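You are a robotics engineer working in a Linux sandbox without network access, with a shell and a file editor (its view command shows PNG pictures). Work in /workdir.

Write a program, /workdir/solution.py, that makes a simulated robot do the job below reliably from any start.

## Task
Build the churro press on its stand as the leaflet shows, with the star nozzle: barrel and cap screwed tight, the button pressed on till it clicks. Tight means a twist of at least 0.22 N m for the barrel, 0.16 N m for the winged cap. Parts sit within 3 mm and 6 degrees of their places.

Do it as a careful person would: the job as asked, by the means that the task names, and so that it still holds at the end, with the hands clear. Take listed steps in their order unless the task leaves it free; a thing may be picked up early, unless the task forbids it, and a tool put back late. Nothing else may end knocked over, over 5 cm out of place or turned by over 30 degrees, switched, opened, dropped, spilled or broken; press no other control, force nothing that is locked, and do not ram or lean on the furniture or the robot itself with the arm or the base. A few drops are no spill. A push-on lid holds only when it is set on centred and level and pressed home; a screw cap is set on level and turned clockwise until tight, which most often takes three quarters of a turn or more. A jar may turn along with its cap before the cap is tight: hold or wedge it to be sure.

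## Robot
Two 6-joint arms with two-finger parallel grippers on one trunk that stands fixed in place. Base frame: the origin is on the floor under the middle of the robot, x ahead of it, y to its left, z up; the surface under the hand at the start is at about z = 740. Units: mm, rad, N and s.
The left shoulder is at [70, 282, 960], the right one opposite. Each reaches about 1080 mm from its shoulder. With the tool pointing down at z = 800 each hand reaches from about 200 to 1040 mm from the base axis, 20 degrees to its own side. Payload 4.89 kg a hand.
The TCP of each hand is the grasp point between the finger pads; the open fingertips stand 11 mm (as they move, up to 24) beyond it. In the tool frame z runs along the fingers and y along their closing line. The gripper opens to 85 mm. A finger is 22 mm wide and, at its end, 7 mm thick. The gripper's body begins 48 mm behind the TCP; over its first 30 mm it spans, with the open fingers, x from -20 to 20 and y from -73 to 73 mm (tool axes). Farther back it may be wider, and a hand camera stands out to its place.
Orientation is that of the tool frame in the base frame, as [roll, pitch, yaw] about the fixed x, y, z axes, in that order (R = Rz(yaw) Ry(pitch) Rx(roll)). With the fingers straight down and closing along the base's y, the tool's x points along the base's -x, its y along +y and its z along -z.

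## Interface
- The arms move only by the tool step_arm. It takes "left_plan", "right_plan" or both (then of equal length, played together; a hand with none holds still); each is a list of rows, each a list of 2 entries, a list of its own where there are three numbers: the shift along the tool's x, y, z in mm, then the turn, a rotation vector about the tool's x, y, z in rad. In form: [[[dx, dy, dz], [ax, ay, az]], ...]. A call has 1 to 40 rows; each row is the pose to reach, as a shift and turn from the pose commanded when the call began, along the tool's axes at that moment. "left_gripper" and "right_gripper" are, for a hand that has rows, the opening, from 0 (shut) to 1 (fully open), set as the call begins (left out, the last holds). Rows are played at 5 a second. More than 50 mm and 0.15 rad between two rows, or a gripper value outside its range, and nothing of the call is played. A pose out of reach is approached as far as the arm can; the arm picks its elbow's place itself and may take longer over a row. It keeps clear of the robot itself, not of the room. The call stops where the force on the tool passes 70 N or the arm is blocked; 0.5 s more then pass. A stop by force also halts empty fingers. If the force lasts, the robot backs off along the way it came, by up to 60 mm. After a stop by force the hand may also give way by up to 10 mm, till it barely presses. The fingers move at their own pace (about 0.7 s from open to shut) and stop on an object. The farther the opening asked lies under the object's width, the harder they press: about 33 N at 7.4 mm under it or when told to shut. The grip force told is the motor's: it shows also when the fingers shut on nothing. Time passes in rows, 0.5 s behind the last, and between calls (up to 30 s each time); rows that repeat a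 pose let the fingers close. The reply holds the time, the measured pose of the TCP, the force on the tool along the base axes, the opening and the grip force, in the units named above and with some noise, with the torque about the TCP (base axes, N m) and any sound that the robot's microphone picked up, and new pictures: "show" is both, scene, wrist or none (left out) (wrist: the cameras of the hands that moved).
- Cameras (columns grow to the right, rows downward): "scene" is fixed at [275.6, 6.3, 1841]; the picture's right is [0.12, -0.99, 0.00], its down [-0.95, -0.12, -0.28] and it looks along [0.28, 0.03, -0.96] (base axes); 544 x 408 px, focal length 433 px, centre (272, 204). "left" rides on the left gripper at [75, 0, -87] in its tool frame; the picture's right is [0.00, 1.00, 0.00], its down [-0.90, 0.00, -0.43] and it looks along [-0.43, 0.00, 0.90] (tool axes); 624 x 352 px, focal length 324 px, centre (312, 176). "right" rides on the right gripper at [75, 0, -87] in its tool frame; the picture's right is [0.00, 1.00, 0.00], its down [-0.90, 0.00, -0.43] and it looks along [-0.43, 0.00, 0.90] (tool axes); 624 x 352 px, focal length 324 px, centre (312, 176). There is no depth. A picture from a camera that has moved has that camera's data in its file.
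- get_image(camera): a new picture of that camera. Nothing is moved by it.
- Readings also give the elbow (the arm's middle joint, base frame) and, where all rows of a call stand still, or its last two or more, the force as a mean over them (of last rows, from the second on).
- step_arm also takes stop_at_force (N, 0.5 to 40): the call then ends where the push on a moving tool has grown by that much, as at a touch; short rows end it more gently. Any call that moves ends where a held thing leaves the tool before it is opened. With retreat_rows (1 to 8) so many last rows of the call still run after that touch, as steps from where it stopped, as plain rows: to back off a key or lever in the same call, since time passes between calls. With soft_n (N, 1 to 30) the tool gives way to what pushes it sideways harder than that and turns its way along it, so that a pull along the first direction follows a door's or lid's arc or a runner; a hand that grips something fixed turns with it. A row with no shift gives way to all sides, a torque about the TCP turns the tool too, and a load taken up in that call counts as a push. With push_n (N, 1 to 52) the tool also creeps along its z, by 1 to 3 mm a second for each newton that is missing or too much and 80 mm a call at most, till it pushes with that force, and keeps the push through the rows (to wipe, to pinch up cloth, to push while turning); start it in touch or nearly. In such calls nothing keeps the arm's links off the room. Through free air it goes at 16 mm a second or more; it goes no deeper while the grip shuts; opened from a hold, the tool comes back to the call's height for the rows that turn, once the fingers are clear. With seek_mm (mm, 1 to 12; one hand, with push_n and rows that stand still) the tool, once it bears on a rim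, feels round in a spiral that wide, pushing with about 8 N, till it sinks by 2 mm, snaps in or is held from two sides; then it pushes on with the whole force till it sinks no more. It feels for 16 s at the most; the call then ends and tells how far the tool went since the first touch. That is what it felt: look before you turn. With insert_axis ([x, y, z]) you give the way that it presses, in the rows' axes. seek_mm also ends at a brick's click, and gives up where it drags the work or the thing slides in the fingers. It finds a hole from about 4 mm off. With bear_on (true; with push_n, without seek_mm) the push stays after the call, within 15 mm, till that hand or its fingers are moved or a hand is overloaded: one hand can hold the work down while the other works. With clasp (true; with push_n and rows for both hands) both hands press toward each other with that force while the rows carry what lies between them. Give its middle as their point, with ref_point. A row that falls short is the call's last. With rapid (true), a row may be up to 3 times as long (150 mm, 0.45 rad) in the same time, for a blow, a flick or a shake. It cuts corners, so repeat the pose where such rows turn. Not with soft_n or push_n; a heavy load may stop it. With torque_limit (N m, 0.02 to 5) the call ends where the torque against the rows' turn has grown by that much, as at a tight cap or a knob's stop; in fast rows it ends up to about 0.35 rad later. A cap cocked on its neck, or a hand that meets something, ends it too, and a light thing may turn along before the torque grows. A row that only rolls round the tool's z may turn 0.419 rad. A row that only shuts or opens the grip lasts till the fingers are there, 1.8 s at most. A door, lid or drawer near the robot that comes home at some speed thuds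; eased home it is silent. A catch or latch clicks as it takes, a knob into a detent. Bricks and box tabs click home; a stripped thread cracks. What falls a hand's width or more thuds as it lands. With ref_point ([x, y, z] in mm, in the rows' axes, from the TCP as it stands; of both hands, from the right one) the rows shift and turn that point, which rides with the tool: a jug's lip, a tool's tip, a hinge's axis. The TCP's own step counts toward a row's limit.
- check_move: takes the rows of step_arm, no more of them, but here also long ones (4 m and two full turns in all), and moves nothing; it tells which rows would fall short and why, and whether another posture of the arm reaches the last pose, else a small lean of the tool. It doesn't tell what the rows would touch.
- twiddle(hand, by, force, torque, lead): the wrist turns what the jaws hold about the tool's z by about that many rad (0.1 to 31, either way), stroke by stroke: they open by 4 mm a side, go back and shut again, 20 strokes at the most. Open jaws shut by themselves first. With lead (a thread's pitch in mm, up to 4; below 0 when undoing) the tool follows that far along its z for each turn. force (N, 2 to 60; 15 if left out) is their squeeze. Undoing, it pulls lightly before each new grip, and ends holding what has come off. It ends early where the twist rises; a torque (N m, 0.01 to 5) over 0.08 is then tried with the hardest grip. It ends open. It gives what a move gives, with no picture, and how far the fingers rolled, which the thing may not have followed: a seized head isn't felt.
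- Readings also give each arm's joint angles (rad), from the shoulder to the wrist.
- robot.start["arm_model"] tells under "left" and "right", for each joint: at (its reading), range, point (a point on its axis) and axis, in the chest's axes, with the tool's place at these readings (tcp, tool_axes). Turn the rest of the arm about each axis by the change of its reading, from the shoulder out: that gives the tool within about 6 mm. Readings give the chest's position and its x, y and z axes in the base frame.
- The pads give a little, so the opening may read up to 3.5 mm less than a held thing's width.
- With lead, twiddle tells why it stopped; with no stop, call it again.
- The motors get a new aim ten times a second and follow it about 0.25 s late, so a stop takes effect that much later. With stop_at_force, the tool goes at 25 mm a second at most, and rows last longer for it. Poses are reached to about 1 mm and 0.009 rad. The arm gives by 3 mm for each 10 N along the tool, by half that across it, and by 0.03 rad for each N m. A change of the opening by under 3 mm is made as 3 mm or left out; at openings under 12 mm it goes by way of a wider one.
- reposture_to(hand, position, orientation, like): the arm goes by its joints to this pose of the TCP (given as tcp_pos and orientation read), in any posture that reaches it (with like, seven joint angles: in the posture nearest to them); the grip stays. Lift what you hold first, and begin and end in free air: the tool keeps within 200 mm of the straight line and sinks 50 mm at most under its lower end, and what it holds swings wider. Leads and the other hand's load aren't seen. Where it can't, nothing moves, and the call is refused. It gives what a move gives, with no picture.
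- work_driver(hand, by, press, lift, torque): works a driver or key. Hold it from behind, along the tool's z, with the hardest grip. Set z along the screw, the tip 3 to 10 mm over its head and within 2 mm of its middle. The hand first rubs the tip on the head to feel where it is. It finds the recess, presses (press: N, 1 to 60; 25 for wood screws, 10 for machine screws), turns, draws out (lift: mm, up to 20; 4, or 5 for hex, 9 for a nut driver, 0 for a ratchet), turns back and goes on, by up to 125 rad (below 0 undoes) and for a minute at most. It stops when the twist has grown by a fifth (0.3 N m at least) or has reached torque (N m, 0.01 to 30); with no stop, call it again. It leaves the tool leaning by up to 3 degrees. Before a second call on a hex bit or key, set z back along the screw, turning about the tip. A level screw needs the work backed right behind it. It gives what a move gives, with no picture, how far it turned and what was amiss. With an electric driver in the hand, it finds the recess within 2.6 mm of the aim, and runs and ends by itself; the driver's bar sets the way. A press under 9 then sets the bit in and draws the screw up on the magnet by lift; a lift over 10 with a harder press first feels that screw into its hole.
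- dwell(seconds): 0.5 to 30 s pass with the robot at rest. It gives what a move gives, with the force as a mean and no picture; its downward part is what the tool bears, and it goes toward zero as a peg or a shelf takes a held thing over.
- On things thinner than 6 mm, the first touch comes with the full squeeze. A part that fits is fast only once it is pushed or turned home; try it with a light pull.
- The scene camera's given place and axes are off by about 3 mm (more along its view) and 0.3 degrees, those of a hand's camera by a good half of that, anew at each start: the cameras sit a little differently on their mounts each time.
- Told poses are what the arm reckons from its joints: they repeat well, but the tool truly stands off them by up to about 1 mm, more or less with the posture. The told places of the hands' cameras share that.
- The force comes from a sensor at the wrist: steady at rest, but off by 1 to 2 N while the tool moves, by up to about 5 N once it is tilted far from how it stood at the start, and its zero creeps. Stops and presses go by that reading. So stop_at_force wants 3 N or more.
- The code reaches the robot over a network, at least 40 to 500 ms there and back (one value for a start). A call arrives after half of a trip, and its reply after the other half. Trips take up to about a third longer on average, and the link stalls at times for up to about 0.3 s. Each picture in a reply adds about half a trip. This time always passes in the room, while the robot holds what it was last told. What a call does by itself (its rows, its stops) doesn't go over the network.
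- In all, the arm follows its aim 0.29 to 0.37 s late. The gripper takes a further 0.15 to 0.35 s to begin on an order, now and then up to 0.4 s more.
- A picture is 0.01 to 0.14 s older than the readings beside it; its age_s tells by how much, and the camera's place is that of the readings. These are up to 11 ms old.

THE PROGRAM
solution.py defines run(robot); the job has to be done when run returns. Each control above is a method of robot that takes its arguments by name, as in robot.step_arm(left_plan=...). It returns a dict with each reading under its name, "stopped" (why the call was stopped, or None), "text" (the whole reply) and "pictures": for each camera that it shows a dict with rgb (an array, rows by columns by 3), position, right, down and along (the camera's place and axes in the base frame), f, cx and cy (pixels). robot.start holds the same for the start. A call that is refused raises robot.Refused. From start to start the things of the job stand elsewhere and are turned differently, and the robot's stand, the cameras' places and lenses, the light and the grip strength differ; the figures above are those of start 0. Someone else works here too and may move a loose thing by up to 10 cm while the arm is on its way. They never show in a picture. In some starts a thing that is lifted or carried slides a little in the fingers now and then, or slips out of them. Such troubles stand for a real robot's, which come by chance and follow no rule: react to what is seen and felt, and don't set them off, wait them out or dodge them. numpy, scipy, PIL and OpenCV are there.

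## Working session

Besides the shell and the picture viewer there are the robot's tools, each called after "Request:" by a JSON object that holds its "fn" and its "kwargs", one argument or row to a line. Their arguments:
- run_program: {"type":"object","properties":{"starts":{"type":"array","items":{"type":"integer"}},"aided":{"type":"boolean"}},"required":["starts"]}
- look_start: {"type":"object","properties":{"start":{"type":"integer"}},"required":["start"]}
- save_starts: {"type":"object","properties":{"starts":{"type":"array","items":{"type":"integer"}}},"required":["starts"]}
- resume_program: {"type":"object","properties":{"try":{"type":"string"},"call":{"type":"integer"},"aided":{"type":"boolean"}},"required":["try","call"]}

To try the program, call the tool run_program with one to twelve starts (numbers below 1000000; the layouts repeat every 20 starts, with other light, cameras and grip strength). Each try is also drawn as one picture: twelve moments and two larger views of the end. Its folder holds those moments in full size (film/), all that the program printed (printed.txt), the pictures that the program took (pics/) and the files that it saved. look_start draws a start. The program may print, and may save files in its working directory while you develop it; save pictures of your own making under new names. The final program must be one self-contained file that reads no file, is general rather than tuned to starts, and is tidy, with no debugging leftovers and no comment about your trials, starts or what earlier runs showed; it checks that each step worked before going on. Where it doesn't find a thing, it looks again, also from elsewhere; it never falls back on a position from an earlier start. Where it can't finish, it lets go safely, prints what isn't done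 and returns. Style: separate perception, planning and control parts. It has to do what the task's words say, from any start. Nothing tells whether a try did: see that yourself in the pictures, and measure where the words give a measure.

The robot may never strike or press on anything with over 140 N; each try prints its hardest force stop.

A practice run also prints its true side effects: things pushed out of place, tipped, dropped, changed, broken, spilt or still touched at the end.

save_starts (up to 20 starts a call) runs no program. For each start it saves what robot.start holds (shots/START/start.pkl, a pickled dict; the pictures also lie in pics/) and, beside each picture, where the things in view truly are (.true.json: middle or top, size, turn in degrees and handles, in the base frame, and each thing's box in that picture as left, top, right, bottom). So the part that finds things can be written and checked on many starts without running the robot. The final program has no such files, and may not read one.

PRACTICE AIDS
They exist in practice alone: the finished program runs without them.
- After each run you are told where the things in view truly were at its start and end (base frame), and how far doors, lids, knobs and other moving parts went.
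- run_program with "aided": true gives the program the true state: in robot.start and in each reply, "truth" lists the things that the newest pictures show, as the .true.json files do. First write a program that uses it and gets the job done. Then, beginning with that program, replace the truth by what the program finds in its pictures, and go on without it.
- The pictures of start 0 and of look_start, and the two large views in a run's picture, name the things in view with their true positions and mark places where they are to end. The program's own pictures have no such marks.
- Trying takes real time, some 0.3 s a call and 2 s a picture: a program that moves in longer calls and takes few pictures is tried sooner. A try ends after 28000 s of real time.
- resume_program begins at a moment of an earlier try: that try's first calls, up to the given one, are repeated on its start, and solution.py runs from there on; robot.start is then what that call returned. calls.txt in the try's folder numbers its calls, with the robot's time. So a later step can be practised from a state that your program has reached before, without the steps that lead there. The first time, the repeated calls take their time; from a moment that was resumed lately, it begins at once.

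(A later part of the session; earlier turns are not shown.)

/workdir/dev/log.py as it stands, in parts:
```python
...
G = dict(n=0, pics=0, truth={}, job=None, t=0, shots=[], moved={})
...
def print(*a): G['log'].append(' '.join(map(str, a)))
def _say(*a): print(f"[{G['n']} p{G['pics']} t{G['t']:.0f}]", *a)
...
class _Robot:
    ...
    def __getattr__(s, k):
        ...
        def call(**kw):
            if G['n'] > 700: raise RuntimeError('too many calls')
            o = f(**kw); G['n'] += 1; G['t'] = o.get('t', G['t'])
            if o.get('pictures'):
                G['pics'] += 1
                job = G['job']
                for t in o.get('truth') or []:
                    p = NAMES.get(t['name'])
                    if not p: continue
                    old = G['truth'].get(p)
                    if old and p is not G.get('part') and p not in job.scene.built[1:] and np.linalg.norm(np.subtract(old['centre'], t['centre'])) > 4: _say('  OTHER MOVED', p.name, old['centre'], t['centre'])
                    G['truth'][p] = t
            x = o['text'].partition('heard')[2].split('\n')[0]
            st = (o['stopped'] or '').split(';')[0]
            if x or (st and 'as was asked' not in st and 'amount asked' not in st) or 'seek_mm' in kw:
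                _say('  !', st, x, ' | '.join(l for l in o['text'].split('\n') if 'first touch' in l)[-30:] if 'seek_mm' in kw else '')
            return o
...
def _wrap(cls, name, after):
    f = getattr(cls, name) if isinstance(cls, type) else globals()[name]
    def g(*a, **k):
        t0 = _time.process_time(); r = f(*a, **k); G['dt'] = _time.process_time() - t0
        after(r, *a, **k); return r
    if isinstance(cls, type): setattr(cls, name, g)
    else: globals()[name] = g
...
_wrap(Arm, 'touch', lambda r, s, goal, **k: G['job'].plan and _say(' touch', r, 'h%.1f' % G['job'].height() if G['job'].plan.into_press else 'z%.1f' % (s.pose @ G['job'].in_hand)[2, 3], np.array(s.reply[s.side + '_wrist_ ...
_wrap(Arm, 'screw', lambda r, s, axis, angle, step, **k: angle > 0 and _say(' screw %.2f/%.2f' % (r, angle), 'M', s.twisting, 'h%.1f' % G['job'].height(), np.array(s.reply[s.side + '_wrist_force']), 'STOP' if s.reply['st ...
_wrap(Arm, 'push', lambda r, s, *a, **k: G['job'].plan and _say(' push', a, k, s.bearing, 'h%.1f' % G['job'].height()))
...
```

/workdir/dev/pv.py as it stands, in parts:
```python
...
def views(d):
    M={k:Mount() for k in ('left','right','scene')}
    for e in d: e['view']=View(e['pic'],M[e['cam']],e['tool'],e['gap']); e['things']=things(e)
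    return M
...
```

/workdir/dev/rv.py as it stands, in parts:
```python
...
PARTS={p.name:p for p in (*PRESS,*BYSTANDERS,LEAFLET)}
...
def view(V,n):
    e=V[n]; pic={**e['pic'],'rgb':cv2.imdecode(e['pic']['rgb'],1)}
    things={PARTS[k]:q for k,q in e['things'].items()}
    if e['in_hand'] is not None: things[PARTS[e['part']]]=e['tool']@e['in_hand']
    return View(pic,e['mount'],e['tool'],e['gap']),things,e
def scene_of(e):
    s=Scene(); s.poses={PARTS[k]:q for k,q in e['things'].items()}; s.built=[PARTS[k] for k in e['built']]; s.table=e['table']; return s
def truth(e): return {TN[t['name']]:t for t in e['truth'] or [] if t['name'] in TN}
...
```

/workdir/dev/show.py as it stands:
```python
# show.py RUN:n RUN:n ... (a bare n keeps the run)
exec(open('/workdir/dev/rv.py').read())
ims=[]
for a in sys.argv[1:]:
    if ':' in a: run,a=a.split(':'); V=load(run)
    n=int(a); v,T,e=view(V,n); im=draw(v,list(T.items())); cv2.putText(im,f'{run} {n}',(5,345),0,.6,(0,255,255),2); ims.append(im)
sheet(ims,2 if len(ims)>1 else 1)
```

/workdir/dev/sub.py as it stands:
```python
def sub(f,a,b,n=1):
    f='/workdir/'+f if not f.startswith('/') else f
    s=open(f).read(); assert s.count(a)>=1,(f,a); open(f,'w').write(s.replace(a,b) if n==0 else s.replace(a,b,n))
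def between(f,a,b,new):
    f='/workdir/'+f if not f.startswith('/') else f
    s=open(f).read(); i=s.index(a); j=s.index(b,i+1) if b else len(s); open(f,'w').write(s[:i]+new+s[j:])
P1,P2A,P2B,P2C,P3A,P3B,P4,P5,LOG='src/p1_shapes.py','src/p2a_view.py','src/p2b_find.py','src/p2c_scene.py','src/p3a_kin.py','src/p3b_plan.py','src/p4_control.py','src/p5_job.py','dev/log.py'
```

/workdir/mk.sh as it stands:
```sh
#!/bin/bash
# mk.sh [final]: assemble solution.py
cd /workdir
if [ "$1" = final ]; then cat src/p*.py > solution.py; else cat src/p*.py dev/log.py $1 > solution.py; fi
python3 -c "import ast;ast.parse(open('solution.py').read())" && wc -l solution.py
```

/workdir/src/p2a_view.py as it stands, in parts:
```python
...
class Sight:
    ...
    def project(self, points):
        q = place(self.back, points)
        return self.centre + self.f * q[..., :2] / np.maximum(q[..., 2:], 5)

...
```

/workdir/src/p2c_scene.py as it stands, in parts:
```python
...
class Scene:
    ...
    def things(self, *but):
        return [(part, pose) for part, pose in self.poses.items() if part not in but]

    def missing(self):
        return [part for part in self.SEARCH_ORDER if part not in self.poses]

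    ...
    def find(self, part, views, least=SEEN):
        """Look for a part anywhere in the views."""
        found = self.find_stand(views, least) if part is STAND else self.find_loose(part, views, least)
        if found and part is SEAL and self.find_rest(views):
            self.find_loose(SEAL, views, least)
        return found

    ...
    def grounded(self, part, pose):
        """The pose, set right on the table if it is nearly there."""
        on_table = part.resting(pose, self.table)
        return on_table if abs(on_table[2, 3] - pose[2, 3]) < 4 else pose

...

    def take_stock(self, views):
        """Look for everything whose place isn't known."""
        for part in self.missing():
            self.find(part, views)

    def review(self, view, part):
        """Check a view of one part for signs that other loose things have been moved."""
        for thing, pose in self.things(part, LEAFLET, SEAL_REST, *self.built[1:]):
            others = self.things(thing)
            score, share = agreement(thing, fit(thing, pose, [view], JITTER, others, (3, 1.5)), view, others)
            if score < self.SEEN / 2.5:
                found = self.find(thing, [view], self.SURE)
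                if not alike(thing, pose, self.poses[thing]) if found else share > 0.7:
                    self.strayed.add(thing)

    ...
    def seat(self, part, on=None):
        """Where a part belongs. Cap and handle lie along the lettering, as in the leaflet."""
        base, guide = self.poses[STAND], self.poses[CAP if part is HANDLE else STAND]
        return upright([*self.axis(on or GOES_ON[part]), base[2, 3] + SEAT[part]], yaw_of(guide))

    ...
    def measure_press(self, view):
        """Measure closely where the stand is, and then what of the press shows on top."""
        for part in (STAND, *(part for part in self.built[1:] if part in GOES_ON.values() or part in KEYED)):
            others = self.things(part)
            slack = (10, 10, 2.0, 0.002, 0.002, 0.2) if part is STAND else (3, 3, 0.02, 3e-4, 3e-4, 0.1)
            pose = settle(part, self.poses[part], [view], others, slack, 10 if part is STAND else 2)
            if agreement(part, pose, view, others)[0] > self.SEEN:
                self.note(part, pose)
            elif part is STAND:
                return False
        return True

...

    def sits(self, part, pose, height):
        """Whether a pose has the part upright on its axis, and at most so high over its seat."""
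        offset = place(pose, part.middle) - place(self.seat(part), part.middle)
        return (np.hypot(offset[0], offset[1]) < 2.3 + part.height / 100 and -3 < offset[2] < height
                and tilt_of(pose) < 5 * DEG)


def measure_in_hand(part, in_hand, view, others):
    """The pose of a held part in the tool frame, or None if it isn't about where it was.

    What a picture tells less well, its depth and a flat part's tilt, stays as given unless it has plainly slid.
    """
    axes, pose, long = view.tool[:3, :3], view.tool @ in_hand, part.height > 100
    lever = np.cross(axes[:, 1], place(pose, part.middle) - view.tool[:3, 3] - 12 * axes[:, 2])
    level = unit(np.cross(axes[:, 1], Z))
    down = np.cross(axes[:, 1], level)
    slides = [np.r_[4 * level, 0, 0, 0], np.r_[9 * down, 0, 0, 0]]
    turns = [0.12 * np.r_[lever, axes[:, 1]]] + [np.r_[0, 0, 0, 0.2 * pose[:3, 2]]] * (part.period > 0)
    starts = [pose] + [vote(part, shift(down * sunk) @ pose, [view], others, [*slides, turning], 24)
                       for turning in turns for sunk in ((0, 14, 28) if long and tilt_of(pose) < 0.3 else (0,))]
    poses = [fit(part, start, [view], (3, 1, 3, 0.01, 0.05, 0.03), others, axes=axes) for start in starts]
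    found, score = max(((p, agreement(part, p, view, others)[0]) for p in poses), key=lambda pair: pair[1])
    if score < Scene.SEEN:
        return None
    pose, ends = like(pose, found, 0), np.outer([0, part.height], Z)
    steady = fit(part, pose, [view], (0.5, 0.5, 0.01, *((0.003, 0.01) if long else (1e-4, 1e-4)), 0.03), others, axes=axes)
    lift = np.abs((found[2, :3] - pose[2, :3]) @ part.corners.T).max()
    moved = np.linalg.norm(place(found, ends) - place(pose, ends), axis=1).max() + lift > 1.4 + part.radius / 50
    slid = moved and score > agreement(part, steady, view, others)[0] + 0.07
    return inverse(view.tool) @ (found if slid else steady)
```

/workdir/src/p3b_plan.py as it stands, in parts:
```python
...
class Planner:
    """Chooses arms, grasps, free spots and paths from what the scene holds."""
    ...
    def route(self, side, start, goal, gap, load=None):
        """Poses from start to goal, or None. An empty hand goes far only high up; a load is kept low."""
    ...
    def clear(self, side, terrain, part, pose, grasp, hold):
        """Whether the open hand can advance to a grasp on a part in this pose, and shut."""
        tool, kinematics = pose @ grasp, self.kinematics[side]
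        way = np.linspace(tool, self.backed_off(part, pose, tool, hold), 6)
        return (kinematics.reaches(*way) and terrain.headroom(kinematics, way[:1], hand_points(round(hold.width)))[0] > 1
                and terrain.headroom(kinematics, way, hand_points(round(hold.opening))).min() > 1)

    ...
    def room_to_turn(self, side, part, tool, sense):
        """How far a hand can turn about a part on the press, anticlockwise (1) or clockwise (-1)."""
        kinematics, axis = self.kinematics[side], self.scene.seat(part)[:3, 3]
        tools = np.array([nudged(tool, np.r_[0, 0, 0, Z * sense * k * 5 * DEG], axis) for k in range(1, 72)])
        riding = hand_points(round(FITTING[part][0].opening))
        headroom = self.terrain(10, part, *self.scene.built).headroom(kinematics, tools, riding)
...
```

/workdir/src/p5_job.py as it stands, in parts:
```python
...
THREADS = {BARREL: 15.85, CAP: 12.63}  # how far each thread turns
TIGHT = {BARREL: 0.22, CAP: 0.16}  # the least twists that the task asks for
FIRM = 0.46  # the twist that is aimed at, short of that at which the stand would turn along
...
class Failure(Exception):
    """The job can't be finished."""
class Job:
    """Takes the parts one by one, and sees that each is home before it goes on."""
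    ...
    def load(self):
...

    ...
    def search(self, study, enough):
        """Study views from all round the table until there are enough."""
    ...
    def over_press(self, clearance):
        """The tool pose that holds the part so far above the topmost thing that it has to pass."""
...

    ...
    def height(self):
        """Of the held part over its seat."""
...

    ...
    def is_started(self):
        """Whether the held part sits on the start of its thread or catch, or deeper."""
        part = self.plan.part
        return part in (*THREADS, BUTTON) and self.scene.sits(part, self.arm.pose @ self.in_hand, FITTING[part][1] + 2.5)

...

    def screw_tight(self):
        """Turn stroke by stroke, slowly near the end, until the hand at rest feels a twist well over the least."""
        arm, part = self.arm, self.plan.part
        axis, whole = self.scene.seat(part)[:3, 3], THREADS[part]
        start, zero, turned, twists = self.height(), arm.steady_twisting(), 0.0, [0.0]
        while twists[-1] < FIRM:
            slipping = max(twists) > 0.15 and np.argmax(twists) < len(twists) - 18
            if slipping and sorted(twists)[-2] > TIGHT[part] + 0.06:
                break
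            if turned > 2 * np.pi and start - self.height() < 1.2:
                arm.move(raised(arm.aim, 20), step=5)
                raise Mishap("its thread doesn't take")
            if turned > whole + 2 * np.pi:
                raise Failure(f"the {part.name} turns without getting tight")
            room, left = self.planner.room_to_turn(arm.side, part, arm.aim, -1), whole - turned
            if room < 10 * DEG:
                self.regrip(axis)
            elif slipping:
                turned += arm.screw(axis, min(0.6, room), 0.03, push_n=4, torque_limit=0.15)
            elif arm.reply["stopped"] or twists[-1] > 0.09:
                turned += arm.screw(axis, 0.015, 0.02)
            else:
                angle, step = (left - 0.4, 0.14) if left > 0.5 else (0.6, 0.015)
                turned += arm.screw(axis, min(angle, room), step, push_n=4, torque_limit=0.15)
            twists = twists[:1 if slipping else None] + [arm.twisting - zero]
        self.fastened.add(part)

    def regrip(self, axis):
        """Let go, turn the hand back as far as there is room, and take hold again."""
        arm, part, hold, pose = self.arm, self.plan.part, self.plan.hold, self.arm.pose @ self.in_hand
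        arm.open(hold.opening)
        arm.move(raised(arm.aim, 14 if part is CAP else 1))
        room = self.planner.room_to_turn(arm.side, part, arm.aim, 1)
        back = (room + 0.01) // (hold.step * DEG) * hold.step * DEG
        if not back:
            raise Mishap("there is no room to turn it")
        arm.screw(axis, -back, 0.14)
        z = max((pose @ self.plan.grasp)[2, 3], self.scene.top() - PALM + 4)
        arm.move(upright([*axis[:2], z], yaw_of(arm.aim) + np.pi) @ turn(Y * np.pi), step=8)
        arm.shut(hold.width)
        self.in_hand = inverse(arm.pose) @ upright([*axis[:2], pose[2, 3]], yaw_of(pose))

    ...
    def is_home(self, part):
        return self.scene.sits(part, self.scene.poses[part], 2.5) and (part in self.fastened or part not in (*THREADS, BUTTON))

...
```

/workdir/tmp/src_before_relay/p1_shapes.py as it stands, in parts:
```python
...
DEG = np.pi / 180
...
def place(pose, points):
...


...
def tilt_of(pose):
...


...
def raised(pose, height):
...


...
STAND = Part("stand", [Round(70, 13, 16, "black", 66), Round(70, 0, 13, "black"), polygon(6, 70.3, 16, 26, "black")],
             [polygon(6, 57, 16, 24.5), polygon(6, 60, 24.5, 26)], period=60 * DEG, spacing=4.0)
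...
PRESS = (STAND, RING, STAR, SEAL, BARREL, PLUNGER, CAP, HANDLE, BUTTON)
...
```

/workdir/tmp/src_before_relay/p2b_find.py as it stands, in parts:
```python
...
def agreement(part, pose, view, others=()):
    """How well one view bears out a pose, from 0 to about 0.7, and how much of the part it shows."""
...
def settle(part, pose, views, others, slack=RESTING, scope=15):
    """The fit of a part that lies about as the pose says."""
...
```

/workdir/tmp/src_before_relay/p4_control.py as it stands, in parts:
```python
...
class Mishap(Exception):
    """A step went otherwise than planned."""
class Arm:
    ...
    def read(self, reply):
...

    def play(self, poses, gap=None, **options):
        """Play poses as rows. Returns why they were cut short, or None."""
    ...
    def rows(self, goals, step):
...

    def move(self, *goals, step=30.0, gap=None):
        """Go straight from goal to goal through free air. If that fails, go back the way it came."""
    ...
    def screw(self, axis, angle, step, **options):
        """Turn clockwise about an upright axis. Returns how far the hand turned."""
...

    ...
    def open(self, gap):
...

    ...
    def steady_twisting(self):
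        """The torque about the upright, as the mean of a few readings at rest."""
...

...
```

```bash
cd /workdir && python3 dev/st.py 034_start48; grep -n "stock\|seal" runs/039_start48/log.txt | cut -c1-170 | head -30; sed -n '/== seal/,/== barrel/p' runs/039_start48/log.txt | cut -c1-150 | head -20
```

```text
034_start48 stock missing ['seal'] NOREST 7.5s [] standyaw 149 149.0 | ring@p14:seek | plunger@p41:slid(0.6,0.,-0.;-0.,0.3,-0.) | t731 END built 9 cpu 30 
1:[19 p8 t43] stock missing ['seal'] NOREST 12.1s [] standyaw 149 149.0
2:[21 p9 t61]  find seal False -1.00  0.0s
3:[21 p9 t61] stock missing ['seal'] NOREST 0.0s [] standyaw 149 149.0
4:[23 p10 t66]  find seal False -1.00  0.0s
5:[23 p10 t66] stock missing ['seal'] NOREST 0.0s [] standyaw 149 149.0
6:[25 p11 t70]  find seal False -1.00  0.0s
7:[25 p11 t70] stock missing ['seal'] NOREST 0.0s [] standyaw 149 149.0
8:[29 p12 t81]  find seal True 0.47 err[3.9 1.9 0.5] tilt0/0 0.3s
9:[29 p12 t81] stock missing [] rest 0.3s [] standyaw 149 149.0
35:[71 p24 t169] == seal
37:[74 p25 t177]  find seal True 0.47 err[2.3 0.8 0.5] tilt0/0 0.0s
39:[76 p26 t183]  find seal True 0.50 err[0.4 0.7 0.2] tilt0/0 0.1s
46:[93 p30 t216]  seated seal True 0.56 [ 1.   2.2 -1.4] err[ 1.9  0.8 -1.4] tilt0/0
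48:[95 p31 t222]  find seal False 0.26  0.1s
49:[97 p32 t226]  find seal False 0.00  0.0s
50:[99 p33 t231]  find seal False 0.32  0.1s
51:[101 p34 t236]  find seal False 0.00  0.0s
52:[105 p35 t246]  find seal False 0.00  0.0s
53:[107 p36 t251]  find seal True 0.48 err[ 0.9  0.8 -1.4] tilt0/0 0.3s
55:seal: no way was found to take it
[71 p24 t169] == seal
[71 p24 t169]  plan ('left', True, 'lean0/0', 'tilt0>0', array([613.7,   5.6, 788.4])) 0.1s
[74 p25 t177]  find seal True 0.47 err[2.3 0.8 0.5] tilt0/0 0.0s
[74 p25 t177]  plan ('left', True, 'lean0/0', 'tilt0>0', array([613.7,   5.6, 788.4])) 0.1s
[76 p26 t183]  find seal True 0.50 err[0.4 0.7 0.2] tilt0/0 0.1s
[80 p26 t193]  shut 8.8 23.6
[82 p27 t195]  hand 0.35 d [-0.3 -0.2 -0. ] [-0.  0. -0.] err[ 0.7  0.5 -0.3] tilt0/0
[84 p28 t201]  hand 0.42 d [ 0.1 -0.1  0. ] [-0. -0. -0.] err[1.  0.6 0. ] tilt0/0
[84 p28 t201]  base True 0.45 err[ 0.7  0.7 -0.6] tilt0/0 | e ring 0.52 [ 0.2 -0.2]
[86 p29 t204]  hand 0.50 d [ 0. -0.  0.] [-0.  0. -0.] err[ 1.4  0.4 -0.4] tilt0/0
[88 p29 t208]  touch True h12.4 [-0.2  0.6  0.5]
[93 p30 t216]  seated seal True 0.56 [ 1.   2.2 -1.4] err[ 1.9  0.8 -1.4] tilt0/0
[93 p30 t216]  plan None 0.4s
[95 p31 t222]  find seal False 0.26  0.1s
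[97 p32 t226]  find seal False 0.00  0.0s
[99 p33 t231]  find seal False 0.32  0.1s
[101 p34 t236]  find seal False 0.00  0.0s
[105 p35 t246]  find seal False 0.00  0.0s
[107 p36 t251]  find seal True 0.48 err[ 0.9  0.8 -1.4] tilt0/0 0.3s
[107 p36 t251]  plan None 0.4s
```

```bash
cd /workdir && sed -n '/== barrel/,/== plunger/p' runs/039_start53/log.txt | grep screw | cut -c1-90 | awk '{printf "%s ", $7}'; echo;  for s in 48 51 52; do sed -n '/== barrel/,/== plunger/p' runs/039_start$s/log.txt | grep screw | awk '{printf "%s ", $7}'; echo; done; echo CAP; for s in 53 48 51 52; do sed -n '/== winged/,/== wooden/p' runs/039_start$s/log.txt | grep screw | awk '{printf "%s ", $7}'; echo; done; grep -h "shut" runs/039_start*/log.txt | awk '{print $NF}' | uniq | tr '\n' ' '
```

```text
0.03 0.02 0.02 0.02 -0.02 0.21 0.28 0.25 0.27 0.24 0.21 0.21 0.19 0.21 0.16 0.14 0.13 0.12 0.1 0.17 0.24 0.29 0.39 0.44 0.43 0.42 0.43 0.4 0.38 0.39 0.41 0.4 0.38 0.36 0.33 0.34 0.34 0.33 0.3 0.3 0.26 0.26 
0.03 0.05 0.05 0.04 0.01 0.23 0.26 0.34 0.38 0.4 0.43 0.47 
0.07 0.06 0.05 0.04 0.0 0.19 0.29 0.28 0.26 0.25 0.21 0.23 0.21 0.19 0.15 0.1 -0.01 0.25 0.32 0.41 0.46 0.44 0.46 0.43 0.48 0.42 0.45 0.48 0.41 0.37 0.38 0.39 0.35 0.35 0.32 0.27 0.29 0.27 0.25 0.21 0.22 0.21 0.18 
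0.05 0.06 0.03 0.03 0.01 0.21 0.28 0.28 0.4 0.39 0.46 0.47 0.53 
CAP
0.06 0.04 0.03 -0.11 0.02 -0.19 0.04 -0.18 0.02 -0.17 0.02 -0.27 0.04 -0.28 0.03 -0.22 0.04 -0.28 0.04 -0.24 0.04 -0.25 0.05 -0.26 0.02 -0.27 0.06 -0.31 0.05 -0.05 0.02 -0.06 0.21 0.34 0.35 0.35 0.37 0.37 0.38 0.37 0.4 0.39 0.38 0.4 0.41 0.42 0.42 0.43 0.45 0.44 0.45 0.46 0.45 0.45 0.42 0.44 -0.02 0.06 -0.03 0.08 -0.03 0.14 0.3 0.3 0.31 0.45 0.41 0.42 0.41 
0.06 0.05 0.03 0.05 0.15 0.15 0.14 0.16 0.17 0.18 0.19 0.18 0.18 0.22 0.23 0.23 0.23 0.26 0.25 0.23 0.27 0.26 0.29 0.31 0.3 0.3 0.3 0.29 0.3 0.3 0.3 0.36 0.44 0.43 0.47 0.43 0.41 0.39 0.36 0.34 0.32 0.28 0.28 0.37 0.37 0.31 0.39 0.44 0.51 
0.02 0.05 0.02 0.03 0.16 0.16 0.18 0.19 0.2 0.2 0.2 0.24 0.24 0.24 0.23 0.24 0.27 0.25 0.28 0.29 0.31 0.31 0.32 0.33 0.32 0.33 0.33 0.33 0.34 0.32 0.52 
0.06 0.05 0.04 0.15 0.16 0.18 0.18 0.19 0.19 0.2 0.21 0.23 0.23 0.24 0.23 0.23 0.24 0.27 0.28 0.28 0.29 0.29 0.28 0.3 0.3 0.3 0.31 0.29 0.3 0.3 0.33 0.46 0.44 0.45 0.42 0.38 0.37 0.36 0.3 0.28 0.26 0.24 0.45 0.53 
23.9 24.2 23.6 22.8 24.1 24.5 24.4 23.6 24.6 24.0 23.8 23.5 23.6 23.7 23.9 25.5 25.7 25.5 25.7 25.4 26.0 26.1 25.8 26.0 25.9 25.6 25.3 26.8 26.2 25.9 25.8 25.5 25.8 25.6 26.1 25.9 26.2 25.4 25.9 26.1 25.6 25.1 26.0 25.2 25.7 26.0 25.8 26.2 25.8 21.8 21.7 21.8 22.3 21.8 22.0 21.1 22.1 22.5 21.7 21.4 21.8 22.2 21.8 21.9 22.0 21.7 
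```

```bash
cd /workdir && cat > dev/t16.py <<'EOF'
import sys,glob,re,pickle,numpy as np
for d in sorted(glob.glob(f'/workdir/runs/{sys.argv[1]}*')):
    L=open(d+'/log.txt').read()
    if '== plunger' not in L: continue
    s=L[L.index('== barrel'):L.index('== plunger')]
    sc=[(float(a),float(b),float(m),float(h)) for a,b,m,h in re.findall(r'screw (\S+)/(\S+) M (\S+) h(\S+)',s)]
    V=pickle.load(open(d+'/views.pkl','rb')); ns=[int(n) for n in re.findall(r'\[\d+ p(\d+) ',s)]
    def tr(n,name): return ([t['yaw'] for t in V[n]['truth'] if t['name']==name]+[np.nan])[0]
    n1=ns[-1]; n0=n1-1; w=lambda a,p=360:(a+p/2)%p-p/2
    b=w(tr(n0,'barrel')-tr(n1,'barrel')-908); r=w(tr(n0,'nozzle ring')-tr(n1,'nozzle ring'))
    ends=[n for n in V if any(t['name']=='barrel' for t in V[n]['truth']) and any(t['name']=='nozzle ring' for t in V[n]['truth'])][-1]
    e=w(tr(n0,'barrel')-tr(ends,'barrel')-908)-w(tr(n0,'nozzle ring')-tr(ends,'nozzle ring'))
    print(d[-11:],'hand %.0f'%(np.degrees(sum(x[0] for x in sc))-908),'peak',max(x[2] for x in sc),'barrel %.0f ring %.0f rel %.0f final %.0f'%(b,r,b-r,e),'grip',re.findall(r'shut \S+ (\S+)',s)[-1])
EOF
python3 dev/t16.py 039; python3 dev/t16.py 034; python3 dev/show.py 039_start48:4 5 7 11
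```

```text
039_start48 hand 2 peak 0.47 barrel 3 ring 2 rel 1 final 7 grip 23.6
039_start51 hand 35 peak 0.48 barrel 6 ring 2 rel 4 final 5 grip 26.0
039_start52 hand 4 peak 0.53 barrel 3 ring 1 rel 2 final 6 grip 25.6
039_start53 hand 31 peak 0.44 barrel 6 ring 2 rel 4 final 7 grip 22.1
034_start42 hand 1 peak 0.37 barrel 1 ring 2 rel -1 final 3 grip 24.9
034_start43 hand 1 peak 0.41 barrel 2 ring 2 rel 0 final 4 grip 35.1
034_start44 hand 2 peak 0.41 barrel 2 ring 2 rel 0 final 4 grip 33.2
034_start45 hand 2 peak 0.4 barrel 1 ring 2 rel -1 final 3 grip 28.1
034_start46 hand 2 peak 0.38 barrel 1 ring 2 rel -1 final 1 grip 27.9
034_start47 hand 2 peak 0.41 barrel 2 ring 2 rel 0 final 3 grip 25.6
034_start48 hand 2 peak 0.37 barrel 1 ring 1 rel 0 final 4 grip 24.1
034_start49 hand 2 peak 0.42 barrel 2 ring 2 rel 0 final 3 grip 39.2
034_start50 hand 1 peak 0.39 barrel 1 ring 1 rel 0 final 3 grip 42.2
034_start51 hand 8 peak 0.39 barrel 2 ring 2 rel 0 final 4 grip 25.8
034_start52 hand 4 peak 0.39 barrel 1 ring 1 rel 0 final 3 grip 25.6
034_start53 hand 4 peak 0.35 barrel 2 ring 2 rel 0 final 2 grip 22.0Traceback (most recent call last):
  File "/workdir/dev/show.py", line 6, in <module>
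    n=int(a); v,T,e=view(V,n); im=draw(v,list(T.items())); cv2.putText(im,f'{run} {n}',(5,345),0,.6,(0,255,255),2); ims.append(im)
                    ~~~~^^^^^
  File "<string>", line 9, in view
KeyError: 5
```

View /workdir/tmp/a.png

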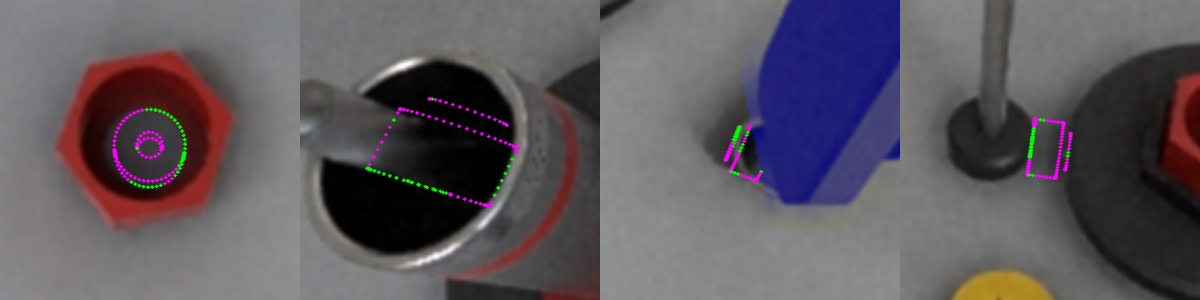

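```bash
cd /workdir && python3 dev/show.py 039_start48:3 4 10 11 && python3 - <<'EOF'
exec(open('/workdir/dev/rv.py').read())
V=load('039_start48')
for n in (2,3,4,9,10,11,12):
    v,T,e=view(V,n); px=v.project(np.array([697,321,756.]))
    x,y=np.round(px).astype(int)
    if 10<x<614 and 10<y<342:
        g=v.colour.mean(2)[y-22:y+22,x-22:x+22]
        print(n,px,'max',np.percentile(g,[30,50,80,90,97]),'bright',v.masks['bright'][y-22:y+22,x-22:x+22].sum(),'white',v.masks['white'][y-22:y+22,x-22:x+22].sum(),'clear',v.clear[y,x], 'sat',np.asarray(e['pic']['rgb']).size)
EOF
```

```text
2 [381.5  285.15] max [0.75 0.79 0.89 1.04 1.24] bright 213 white 213 clear 1 sat 267856
3 [393.93 179.14] max [0.68 0.74 0.9  1.23 1.34] bright 342 white 342 clear 1 sat 276509
4 [413.6   24.84] max [0.61 0.69 1.19 1.29 1.33] bright 524 white 524 clear 1 sat 292595
9 [604.88 284.83] max [0.63 0.7  0.75 0.92 1.11] bright 145 white 145 clear 1 sat 221034
12 [381.42 285.22] max [0.74 0.79 0.89 1.02 1.23] bright 202 white 202 clear 1 sat 265737
```

View /workdir/tmp/a.png

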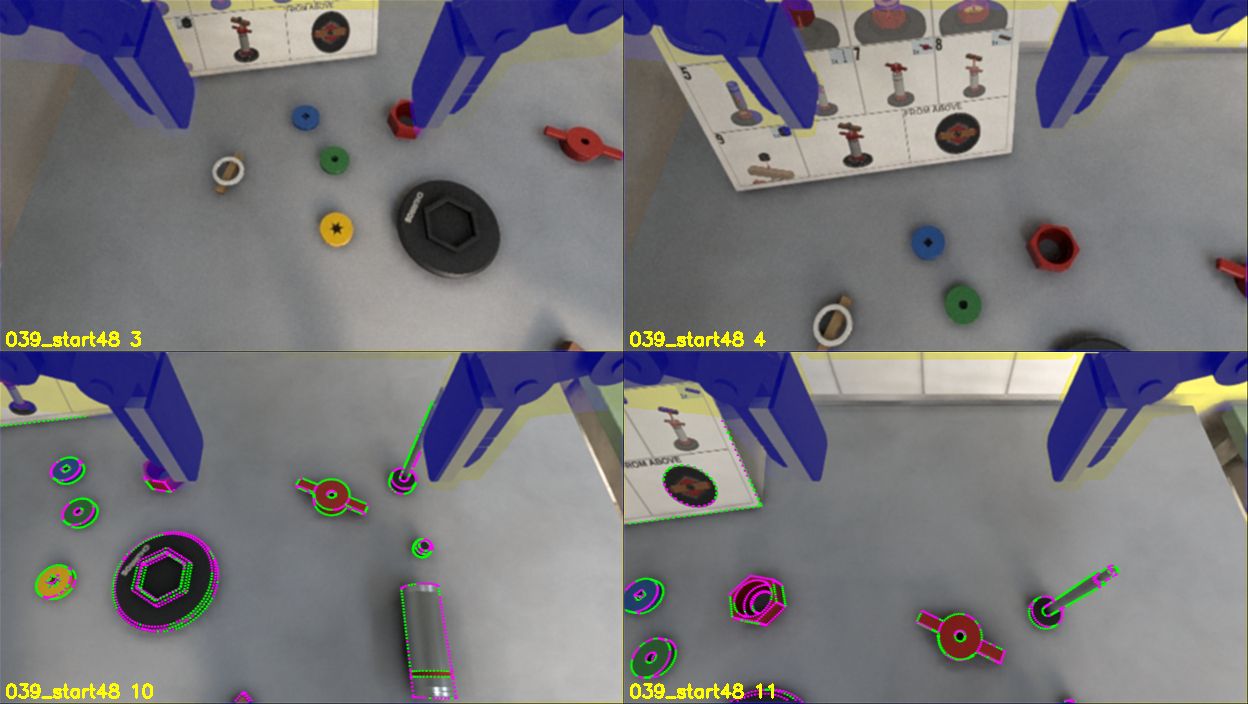

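```bash
cd /workdir && cat > tmp/e.py <<'EOF'
exec(open('dev/sub.py').read())
between(P2C,'    def take_stock(self, views):','    def review(','''    def take_stock(self, views):
        """Look for everything whose place isn't known: in all views together, then in each by itself."""
        for group in [views] + [[view] for view in views if len(views) > 1]:
            for part in self.missing():
                self.find(part, group)

''')
between(P2C,'    def sits(self, part, pose, height):','def measure_in_hand','''    def sits(self, part, pose, height, aside):
        """Whether a pose has the part upright, and at most so high over its seat and so far aside."""
        offset = place(pose, part.middle) - place(self.seat(part), part.middle)
        return (np.hypot(offset[0], offset[1]) < aside + part.height / 100 and -3 < offset[2] < height
                and tilt_of(pose) < 5 * DEG)


''')
sub(P5,"FITTING[part][1] + 2.5)","FITTING[part][1] + 2.5, 2.3)")
sub(P5,"self.scene.sits(part, self.scene.poses[part], 2.5) and","self.scene.sits(part, self.scene.poses[part], 2.5, 3.5) and")
EOF
python3 tmp/e.py; ./mk.sh; sed -n '/== barrel/,/== plunger/p' runs/039_start52/log.txt | cut -c1-150 | head -14; sed -n '/== winged/,/== wooden/p' runs/039_start53/log.txt | cut -c1-130 | head -24
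```

```text
1935 solution.py
[87 p26 t198] == barrel
[87 p26 t198]  plan ('right', False, 'lean45/45', 'tilt90>0', array([794.9, -95.8, 744. ])) 2.4s
[92 p27 t216]  find barrel True 0.36 err[-0.  -0.5 -0.4] tilt90/90 0.4s
[92 p27 t216]  plan ('right', False, 'lean45/45', 'tilt90>0', array([795. , -95.5, 744. ])) 0.6s
[94 p28 t224]  find barrel True 0.50 err[ 0.7 -0.3 -0.2] tilt90/90 0.2s
barrel: the fingers met something on their way in
[97 p28 t231]  plan ('right', False, 'lean45/45', 'tilt90>0', array([795.7, -95.3, 744. ])) 0.8s
[100 p29 t238]  find barrel True 0.37 err[0.9 0.1 0.4] tilt90/90 0.4s
[100 p29 t238]  plan ('left', False, 'lean0/0', 'tilt90>90', array([464.6, 143.8, 767.5])) 2.9s
[105 p30 t260]  find barrel True 0.58 err[-0.3 -0.3  0.8] tilt90/90 0.3s
[109 p30 t270]  shut 46.8 25.9
[111 p31 t272]  hand 0.54 d [-0.1  0.  -0.1] [-0.   0.1  0.1] err[-0.1 -0.3 -0. ] tilt90/90
[113 p32 t278]  hand 0.50 d [ 0.  0. -0.] [-0.  0.  0.] err[-0.8  0.1 -0.1] tilt90/90
[115 p32 t282]  touch True z763.7 [-0.3 -0.5  1.4]
[225 p44 t488] == winged cap
[225 p44 t488]  plan ('right', False, 'lean0/0', 'tilt0>0', array([673.3, -56.5, 744. ])) 0.7s
[230 p45 t503]  find winged cap True 0.45 err[ 0.9  0.4 -0.2] tilt0/0 0.3s
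[230 p45 t503]  plan ('right', False, 'lean0/0', 'tilt0>0', array([673.9, -56.6, 744. ])) 0.4s
[232 p46 t509]  find winged cap True 0.51 err[ 0.4  0.  -0.6] tilt0/0 0.3s
[236 p46 t518]  shut 54.8 21.7
[238 p47 t520]  hand 0.39 d [0.2 0.1 0. ] [0.  0.  0.1] err[ 0.2 -0.2 -1. ] tilt0/0
[240 p48 t523]  hand 0.36 d [ 0. -0.  0.] [-0.  0.  0.] err[-0.1 -0.1 -0.2] tilt0/0
[242 p48 t526]  touch True z739.7 [0.3 0.3 0.6]
[244 p48 t530]  plan ('left', True, 'lean0/0', 'tilt0>0', array([788.1, 123.3, 903.6])) 0.0s
[250 p49 t546]  find winged cap True 0.41 err[-1.2  0.7 -0.3] tilt0/0 0.3s
[250 p49 t546]  plan ('left', True, 'lean0/0', 'tilt0>0', array([788.1, 123.3, 903.6])) 0.0s
[252 p50 t553]  find winged cap True 0.44 err[-0.6 -0.  -0.8] tilt0/0 0.3s
[256 p50 t562]  shut 54.8 21.4
[258 p51 t564]  hand 0.37 d [0.2 0.1 0. ] [-0. -0. -0.] err[-0.5 -0.3 -0.7] tilt0/0
[261 p52 t571]  hand 0.37 d [ 0.  -0.1  0. ] [ 0.  -0.   0.1] err[ 0.2  0.1 -0.4] tilt0/0
[261 p52 t571]  base True 0.30 err[ 1.4 -0.  -3. ] tilt0/0 | e ring 0.45 [-1.7 -0. ] | barrel 0.29 [-1.8 -0. ] | lunger 0.34 [-0.7
[263 p53 t574]  hand 0.37 d [-0.1 -0.1  0. ] [-0.   0.  -0.2] err[-0.1 -0.3 -0.2] tilt0/0
[266 p53 t583]  touch False h25.5 [ 1.5 -0.9  0.3]
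[268 p53 t587]  touch True h8.4 [ 0.8 -2.1  0.7]
[274 p53 t598]  screw 3.23/3.23 M 0.06 h6.8 [-0.9 -1.8  3.6] 
[280 p53 t611]  shut 54.8 21.8
[282 p53 t617]  screw 3.15/3.14 M 0.04 h5.3 [ 1.  -2.8  3.5] 
[288 p53 t631]  shut 54.8 22.2
```

```bash
cd /workdir && sed -n '95,98p' runs/039_start52/calls.txt | cut -c1-300; python3 - <<'EOF'
import re,glob,numpy as np,collections
np.set_printoptions(precision=2,suppress=True)
R=collections.defaultdict(list); T=collections.defaultdict(list); S=collections.defaultdict(list)
for f in glob.glob('runs/03[2-9]*/log.txt'):
    part=None
    for l in open(f):
        m=re.search(r'== (.*)',l)
        if m: part=m[1]
        m=re.search(r'base True (\S+) err\[([^\]]*)\]',l)
        if m: R[part].append([float(m[1]),*map(float,m[2].split())])
        m=re.search(r'touch True h(\S+)',l)
        if m: T[part].append(float(m[1]))
        m=re.search(r'seated .* True (\S+) \[([^\]]*)\]',l)
        if m: S[part].append([float(m[1]),*map(float,m[2].split())])
for p in R:
    a=np.array(R[p]); s=np.array(S[p]); print(p,len(a),'score min',a[:,0].min(),'err mean',a[:,1:].mean(0),'sd',a[:,1:].std(0),'zrange',a[:,3].min(),a[:,3].max(),'| touch',np.percentile(T[p],[0,10,50,90,100]),'| seated z',np.percentile(s[:,3],[0,10,50,90,100]),'score',s[:,0].min())
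EOF
```

```text
95 226.4 s step_arm
96 228.1 s step_arm
97 230.9 s step_arm
98 232.7 s step_arm
nozzle ring 31 score min 0.32 err mean [ 0.06  0.05 -0.28] sd [0.45 0.46 0.3 ] zrange -1.0 0.2 | touch [-0.5  -0.2   0.25  8.45  9.  ] | seated z [0.2 0.4 0.6 0.9 1.1] score 0.41
star nozzle 31 score min 0.32 err mean [ 0.16  0.06 -0.32] sd [0.48 0.46 0.3 ] zrange -1.0 0.2 | touch [21.8 22.2 22.9 23.3 23.7] | seated z [-1.  -0.4 -0.3  0.   0.3] score 0.46
seal 31 score min 0.35 err mean [ 0.08  0.07 -0.36] sd [0.45 0.54 0.31] zrange -0.9 0.2 | touch [11.6 11.9 12.5 13.  13.4] | seated z [-1.9 -1.6 -1.2 -1.  -0.5] score 0.5
barrel 30 score min 0.37 err mean [ 0.21  0.11 -0.51] sd [0.53 0.47 0.41] zrange -1.2 0.6 | touch [7.1  7.29 7.8  8.23 8.7 ] | seated z [-0.9  -0.71 -0.25  2.11  2.3 ] score 0.36
plunger 33 score min 0.31 err mean [ 0.63  0.05 -1.14] sd [0.68 0.58 0.51] zrange -2.3 0.0 | touch [ -2.3   -1.34   0.9   78.3  131.4 ] | seated z [-0.2 -0.1  0.2  0.4  0.8] score 0.21
winged cap 31 score min 0.3 err mean [ 0.42  0.09 -0.69] sd [0.64 0.5  0.61] zrange -3.0 0.2 | touch [ 5.7   6.    6.3   7.27 37.9 ] | seated z [-0.3   0.    0.3   0.94  2.3 ] score 0.34
wooden handle 46 score min 0.3 err mean [-0.01  0.13 -0.65] sd [0.52 0.48 0.51] zrange -1.7 0.5 | touch [-0.6  -0.08  1.   26.9  27.  ] | seated z [-0.7  -0.05  0.55  0.9   1.  ] score 0.46
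button 28 score min 0.31 err mean [ 0.3   0.07 -0.69] sd [0.54 0.57 0.52] zrange -2.0 0.1 | touch [ 1.2   1.5   1.8   2.38 10.4 ] | seated z [-0.2  0.3  0.8  1.7  2. ] score 0.42
```

```bash
cd /workdir && cat > dev/t17.py <<'EOF'
exec(open('/workdir/dev/rv.py').read())
import re,collections
R=collections.defaultdict(list)
for d in sorted(glob.glob('/workdir/runs/03[2-49]*')):
    run=d.split('/')[-1]; V=load(run); L=open(d+'/log.txt').read()
    for n in sorted({int(m) for m in re.findall(r'p(\d+) t\d+\]  base',L)}):
        v,T,e=view(V,n); s=scene_of(e); tr=truth(e); part=PARTS[e['part']]
        if STAND not in tr or part not in tr: continue
        s.poses[part]=T[part]; herr=place(T[part],part.middle)-tr[part]['centre']
        for z in (2,1,0.5,0.2):
            p=settle(STAND,s.grounded(STAND,s.poses[STAND]) if z<2 else s.poses[STAND],[v],s.things(STAND),(10,10,z,0.002,0.002,0.2),10)
            err=place(p,STAND.middle)-tr[STAND]['centre']
            R[z].append([*err,*(err-herr)[:2],agreement(STAND,p,v,s.things(STAND))[0]])
for z in R:
    a=np.array(R[z]); print(z,len(a),'mean',a.mean(0),'sd',a.std(0),'max',np.abs(a).max(0),'minscore',a[:,5].min(), 'p95 rel',np.percentile(np.hypot(a[:,3],a[:,4]),[50,90,97]))
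EOF
python3 dev/t17.py
```

```text
2 263 mean [ 0.22  0.09 -0.59  0.18  0.01  0.43] sd [0.58 0.51 0.52 0.54 0.52 0.07] max [2.54 1.55 3.   2.59 1.79 0.59] minscore 0.0 p95 rel [0.6  1.16 1.4 ]
1 263 mean [ 0.21  0.09 -0.42  0.17  0.02  0.43] sd [0.57 0.52 0.39 0.52 0.53 0.07] max [2.52 1.57 1.58 1.99 1.79 0.59] minscore 0.0 p95 rel [0.6  1.16 1.42]
0.5 263 mean [ 0.2   0.09 -0.2   0.16  0.02  0.42] sd [0.57 0.52 0.28 0.52 0.53 0.07] max [2.51 1.59 0.96 1.98 1.8  0.59] minscore 0.0 p95 rel [0.6  1.14 1.42]
0.2 263 mean [0.19 0.09 0.06 0.15 0.02 0.41] sd [0.57 0.52 0.19 0.52 0.53 0.07] max [2.49 1.6  0.56 1.98 1.81 0.58] minscore 0.0 p95 rel [0.61 1.14 1.41]
```

```bash
cd /workdir && grep -c "met something" runs/0[23]*/log.txt | grep -v ":0"; cat > tmp/e.py <<'EOF'
exec(open('dev/sub.py').read())
sub(P2C,'''            slack = (10, 10, 2.0, 0.002, 0.002, 0.2) if part is STAND else (3, 3, 0.02, 3e-4, 3e-4, 0.1)
            pose = settle(part, self.poses[part], [view], others, slack, 10 if part is STAND else 2)
''','''            slack = (10, 10, 0.7, 0.002, 0.002, 0.2) if part is STAND else (3, 3, 0.02, 3e-4, 3e-4, 0.1)
            pose = settle(part, self.grounded(part, self.poses[part]), [view], others, slack, 10 if part is STAND else 2)
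''')
sub(LOG,"_wrap(Arm, 'screw'","_wrap(Arm, 'touch', lambda r, s, goal, **k: r and not G['job'].plan and _say(' ! approach stopped', s.pose[:3, 3] - goal[:3, 3], np.array(s.reply[s.side + '_wrist_force']), s.reply['stopped'][:60]))\n_wrap(Arm, 'screw'")
EOF
python3 tmp/e.py; ./mk.sh
```

```text
runs/039_start52/log.txt:1
1936 solution.py
```

```bash
cd /workdir && python3 dev/show.py 039_start52:28 29 && cat > /tmp/x.py <<'EOF'
EOF
ls runs/039_start52/film | head -20
```

```text
00_0s.png
01_37s.png
02_70s.png
03_110s.png
04_164s.png
05_205s.png
06_293s.png
07_365s.png
08_511s.png
09_703s.png
10_783s.png
11_876s.png
```

View /workdir/tmp/a.png

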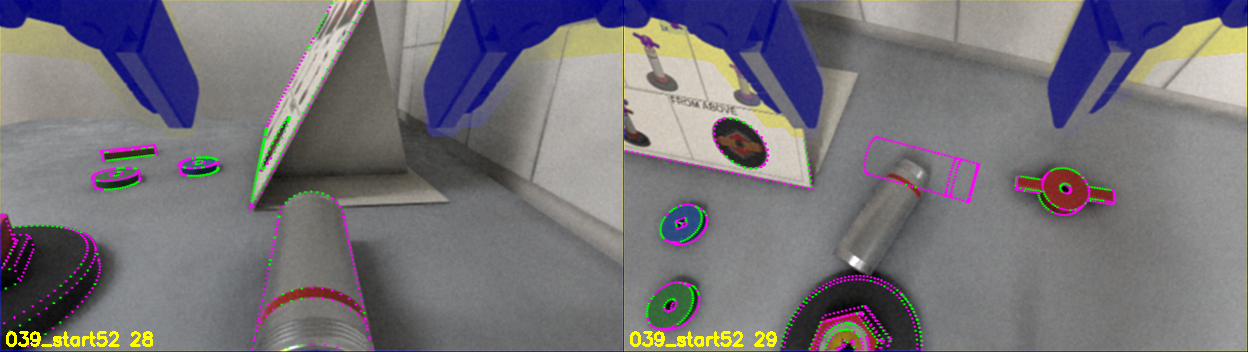

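```bash
cd /workdir && cat > tmp/e.py <<'EOF'
exec(open('dev/sub.py').read())
between(P5,'    def screw_tight(self):','    def regrip(','''    def screw_tight(self):
        """Turn stroke by stroke, slowly near the end, until the hand at rest feels a twist well over the least."""
        def not_taken():
            return self.height() > max(start - 1.2, 3.5)

        arm, part = self.arm, self.plan.part
        axis, whole = self.scene.seat(part)[:3, 3], THREADS[part]
        start, zero, turned, twists = self.height(), arm.steady_twisting(), 0.0, [0.0]
        while twists[-1] < FIRM and not (turned > 2 * np.pi and not_taken()):
            slipping = max(twists) > 0.15 and np.argmax(twists) < len(twists) - 18
            if slipping and sorted(twists)[-2] > TIGHT[part] + 0.06:
                break
            if turned > whole + 2 * np.pi:
                raise Failure(f"the {part.name} turns without getting tight")
            room, left = self.planner.room_to_turn(arm.side, part, arm.aim, -1), whole - turned
            if room < 10 * DEG:
                self.regrip(axis)
            elif slipping:
                turned += arm.screw(axis, min(0.6, room), 0.03, push_n=4, torque_limit=0.15)
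            elif arm.reply["stopped"] or twists[-1] > 0.09:
                turned += arm.screw(axis, 0.015, 0.02)
            else:
                angle, step = (left - 0.4, 0.14) if left > 0.5 else (0.6, 0.015)
                turned += arm.screw(axis, min(angle, room), step, push_n=4, torque_limit=0.15)
            twists = twists[:1 if slipping else None] + [arm.twisting - zero]
        if not_taken():
            arm.screw(axis, -min(turned, self.planner.room_to_turn(arm.side, part, arm.aim, 1)) - 0.01, 0.14)
            arm.move(raised(arm.aim, 20), step=5)
            raise Mishap("its thread doesn't take")
        self.fastened.add(part)

''')
sub(LOG,"if G['n'] > 700:","if G['n'] > G.get('most', 700):")
EOF
python3 tmp/e.py; cat > dev/chaos.py <<'EOF'


# ---- dev: let go of parts in mid-carry, to practise the recoveries
import os as _os
_rng = np.random.default_rng(int.from_bytes(_os.urandom(4), 'little'))
G['most'] = 1100
G['drop'] = {p for p in PRESS[1:] if _rng.random() < CHANCE.get(p.name.split()[-1], CHANCE['all'])}
_go = Job.go
def _go2(s, goal, *a):
    if s.plan and s.arm.held_width and s.plan.part in G['drop'] and _rng.random() < 0.75:
        G['drop'].discard(s.plan.part)
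        arm = s.arm
        path = s.planner.route(arm.side, arm.aim, goal, arm.gap, s.load)
        if path is not None:
            way = arm.rows(path + ([s.over_press(Planner.HOVER)] if s.plan.into_press else []), 30)
            k = int(_rng.integers(0, len(way)))
            if k: arm.play(way[:k])
            _say('  ! DEV DROP', k, len(way), 'at', (arm.pose @ s.in_hand)[:3, 3] - [*s.scene.poses[STAND][:2, 3], 740])
            arm.play(way[k:k + 3], gap=min(85, arm.gap + 8)); arm.held_width = None
            arm.play([arm.aim] * 2)
            raise Mishap('dev drop')
    return _go(s, goal, *a)
Job.go = _go2
EOF
echo "CHANCE = dict(all=0.35)" > tmp/chance.py; ./mk.sh "tmp/chance.py dev/chaos.py"
```

```text
1964 solution.py
```

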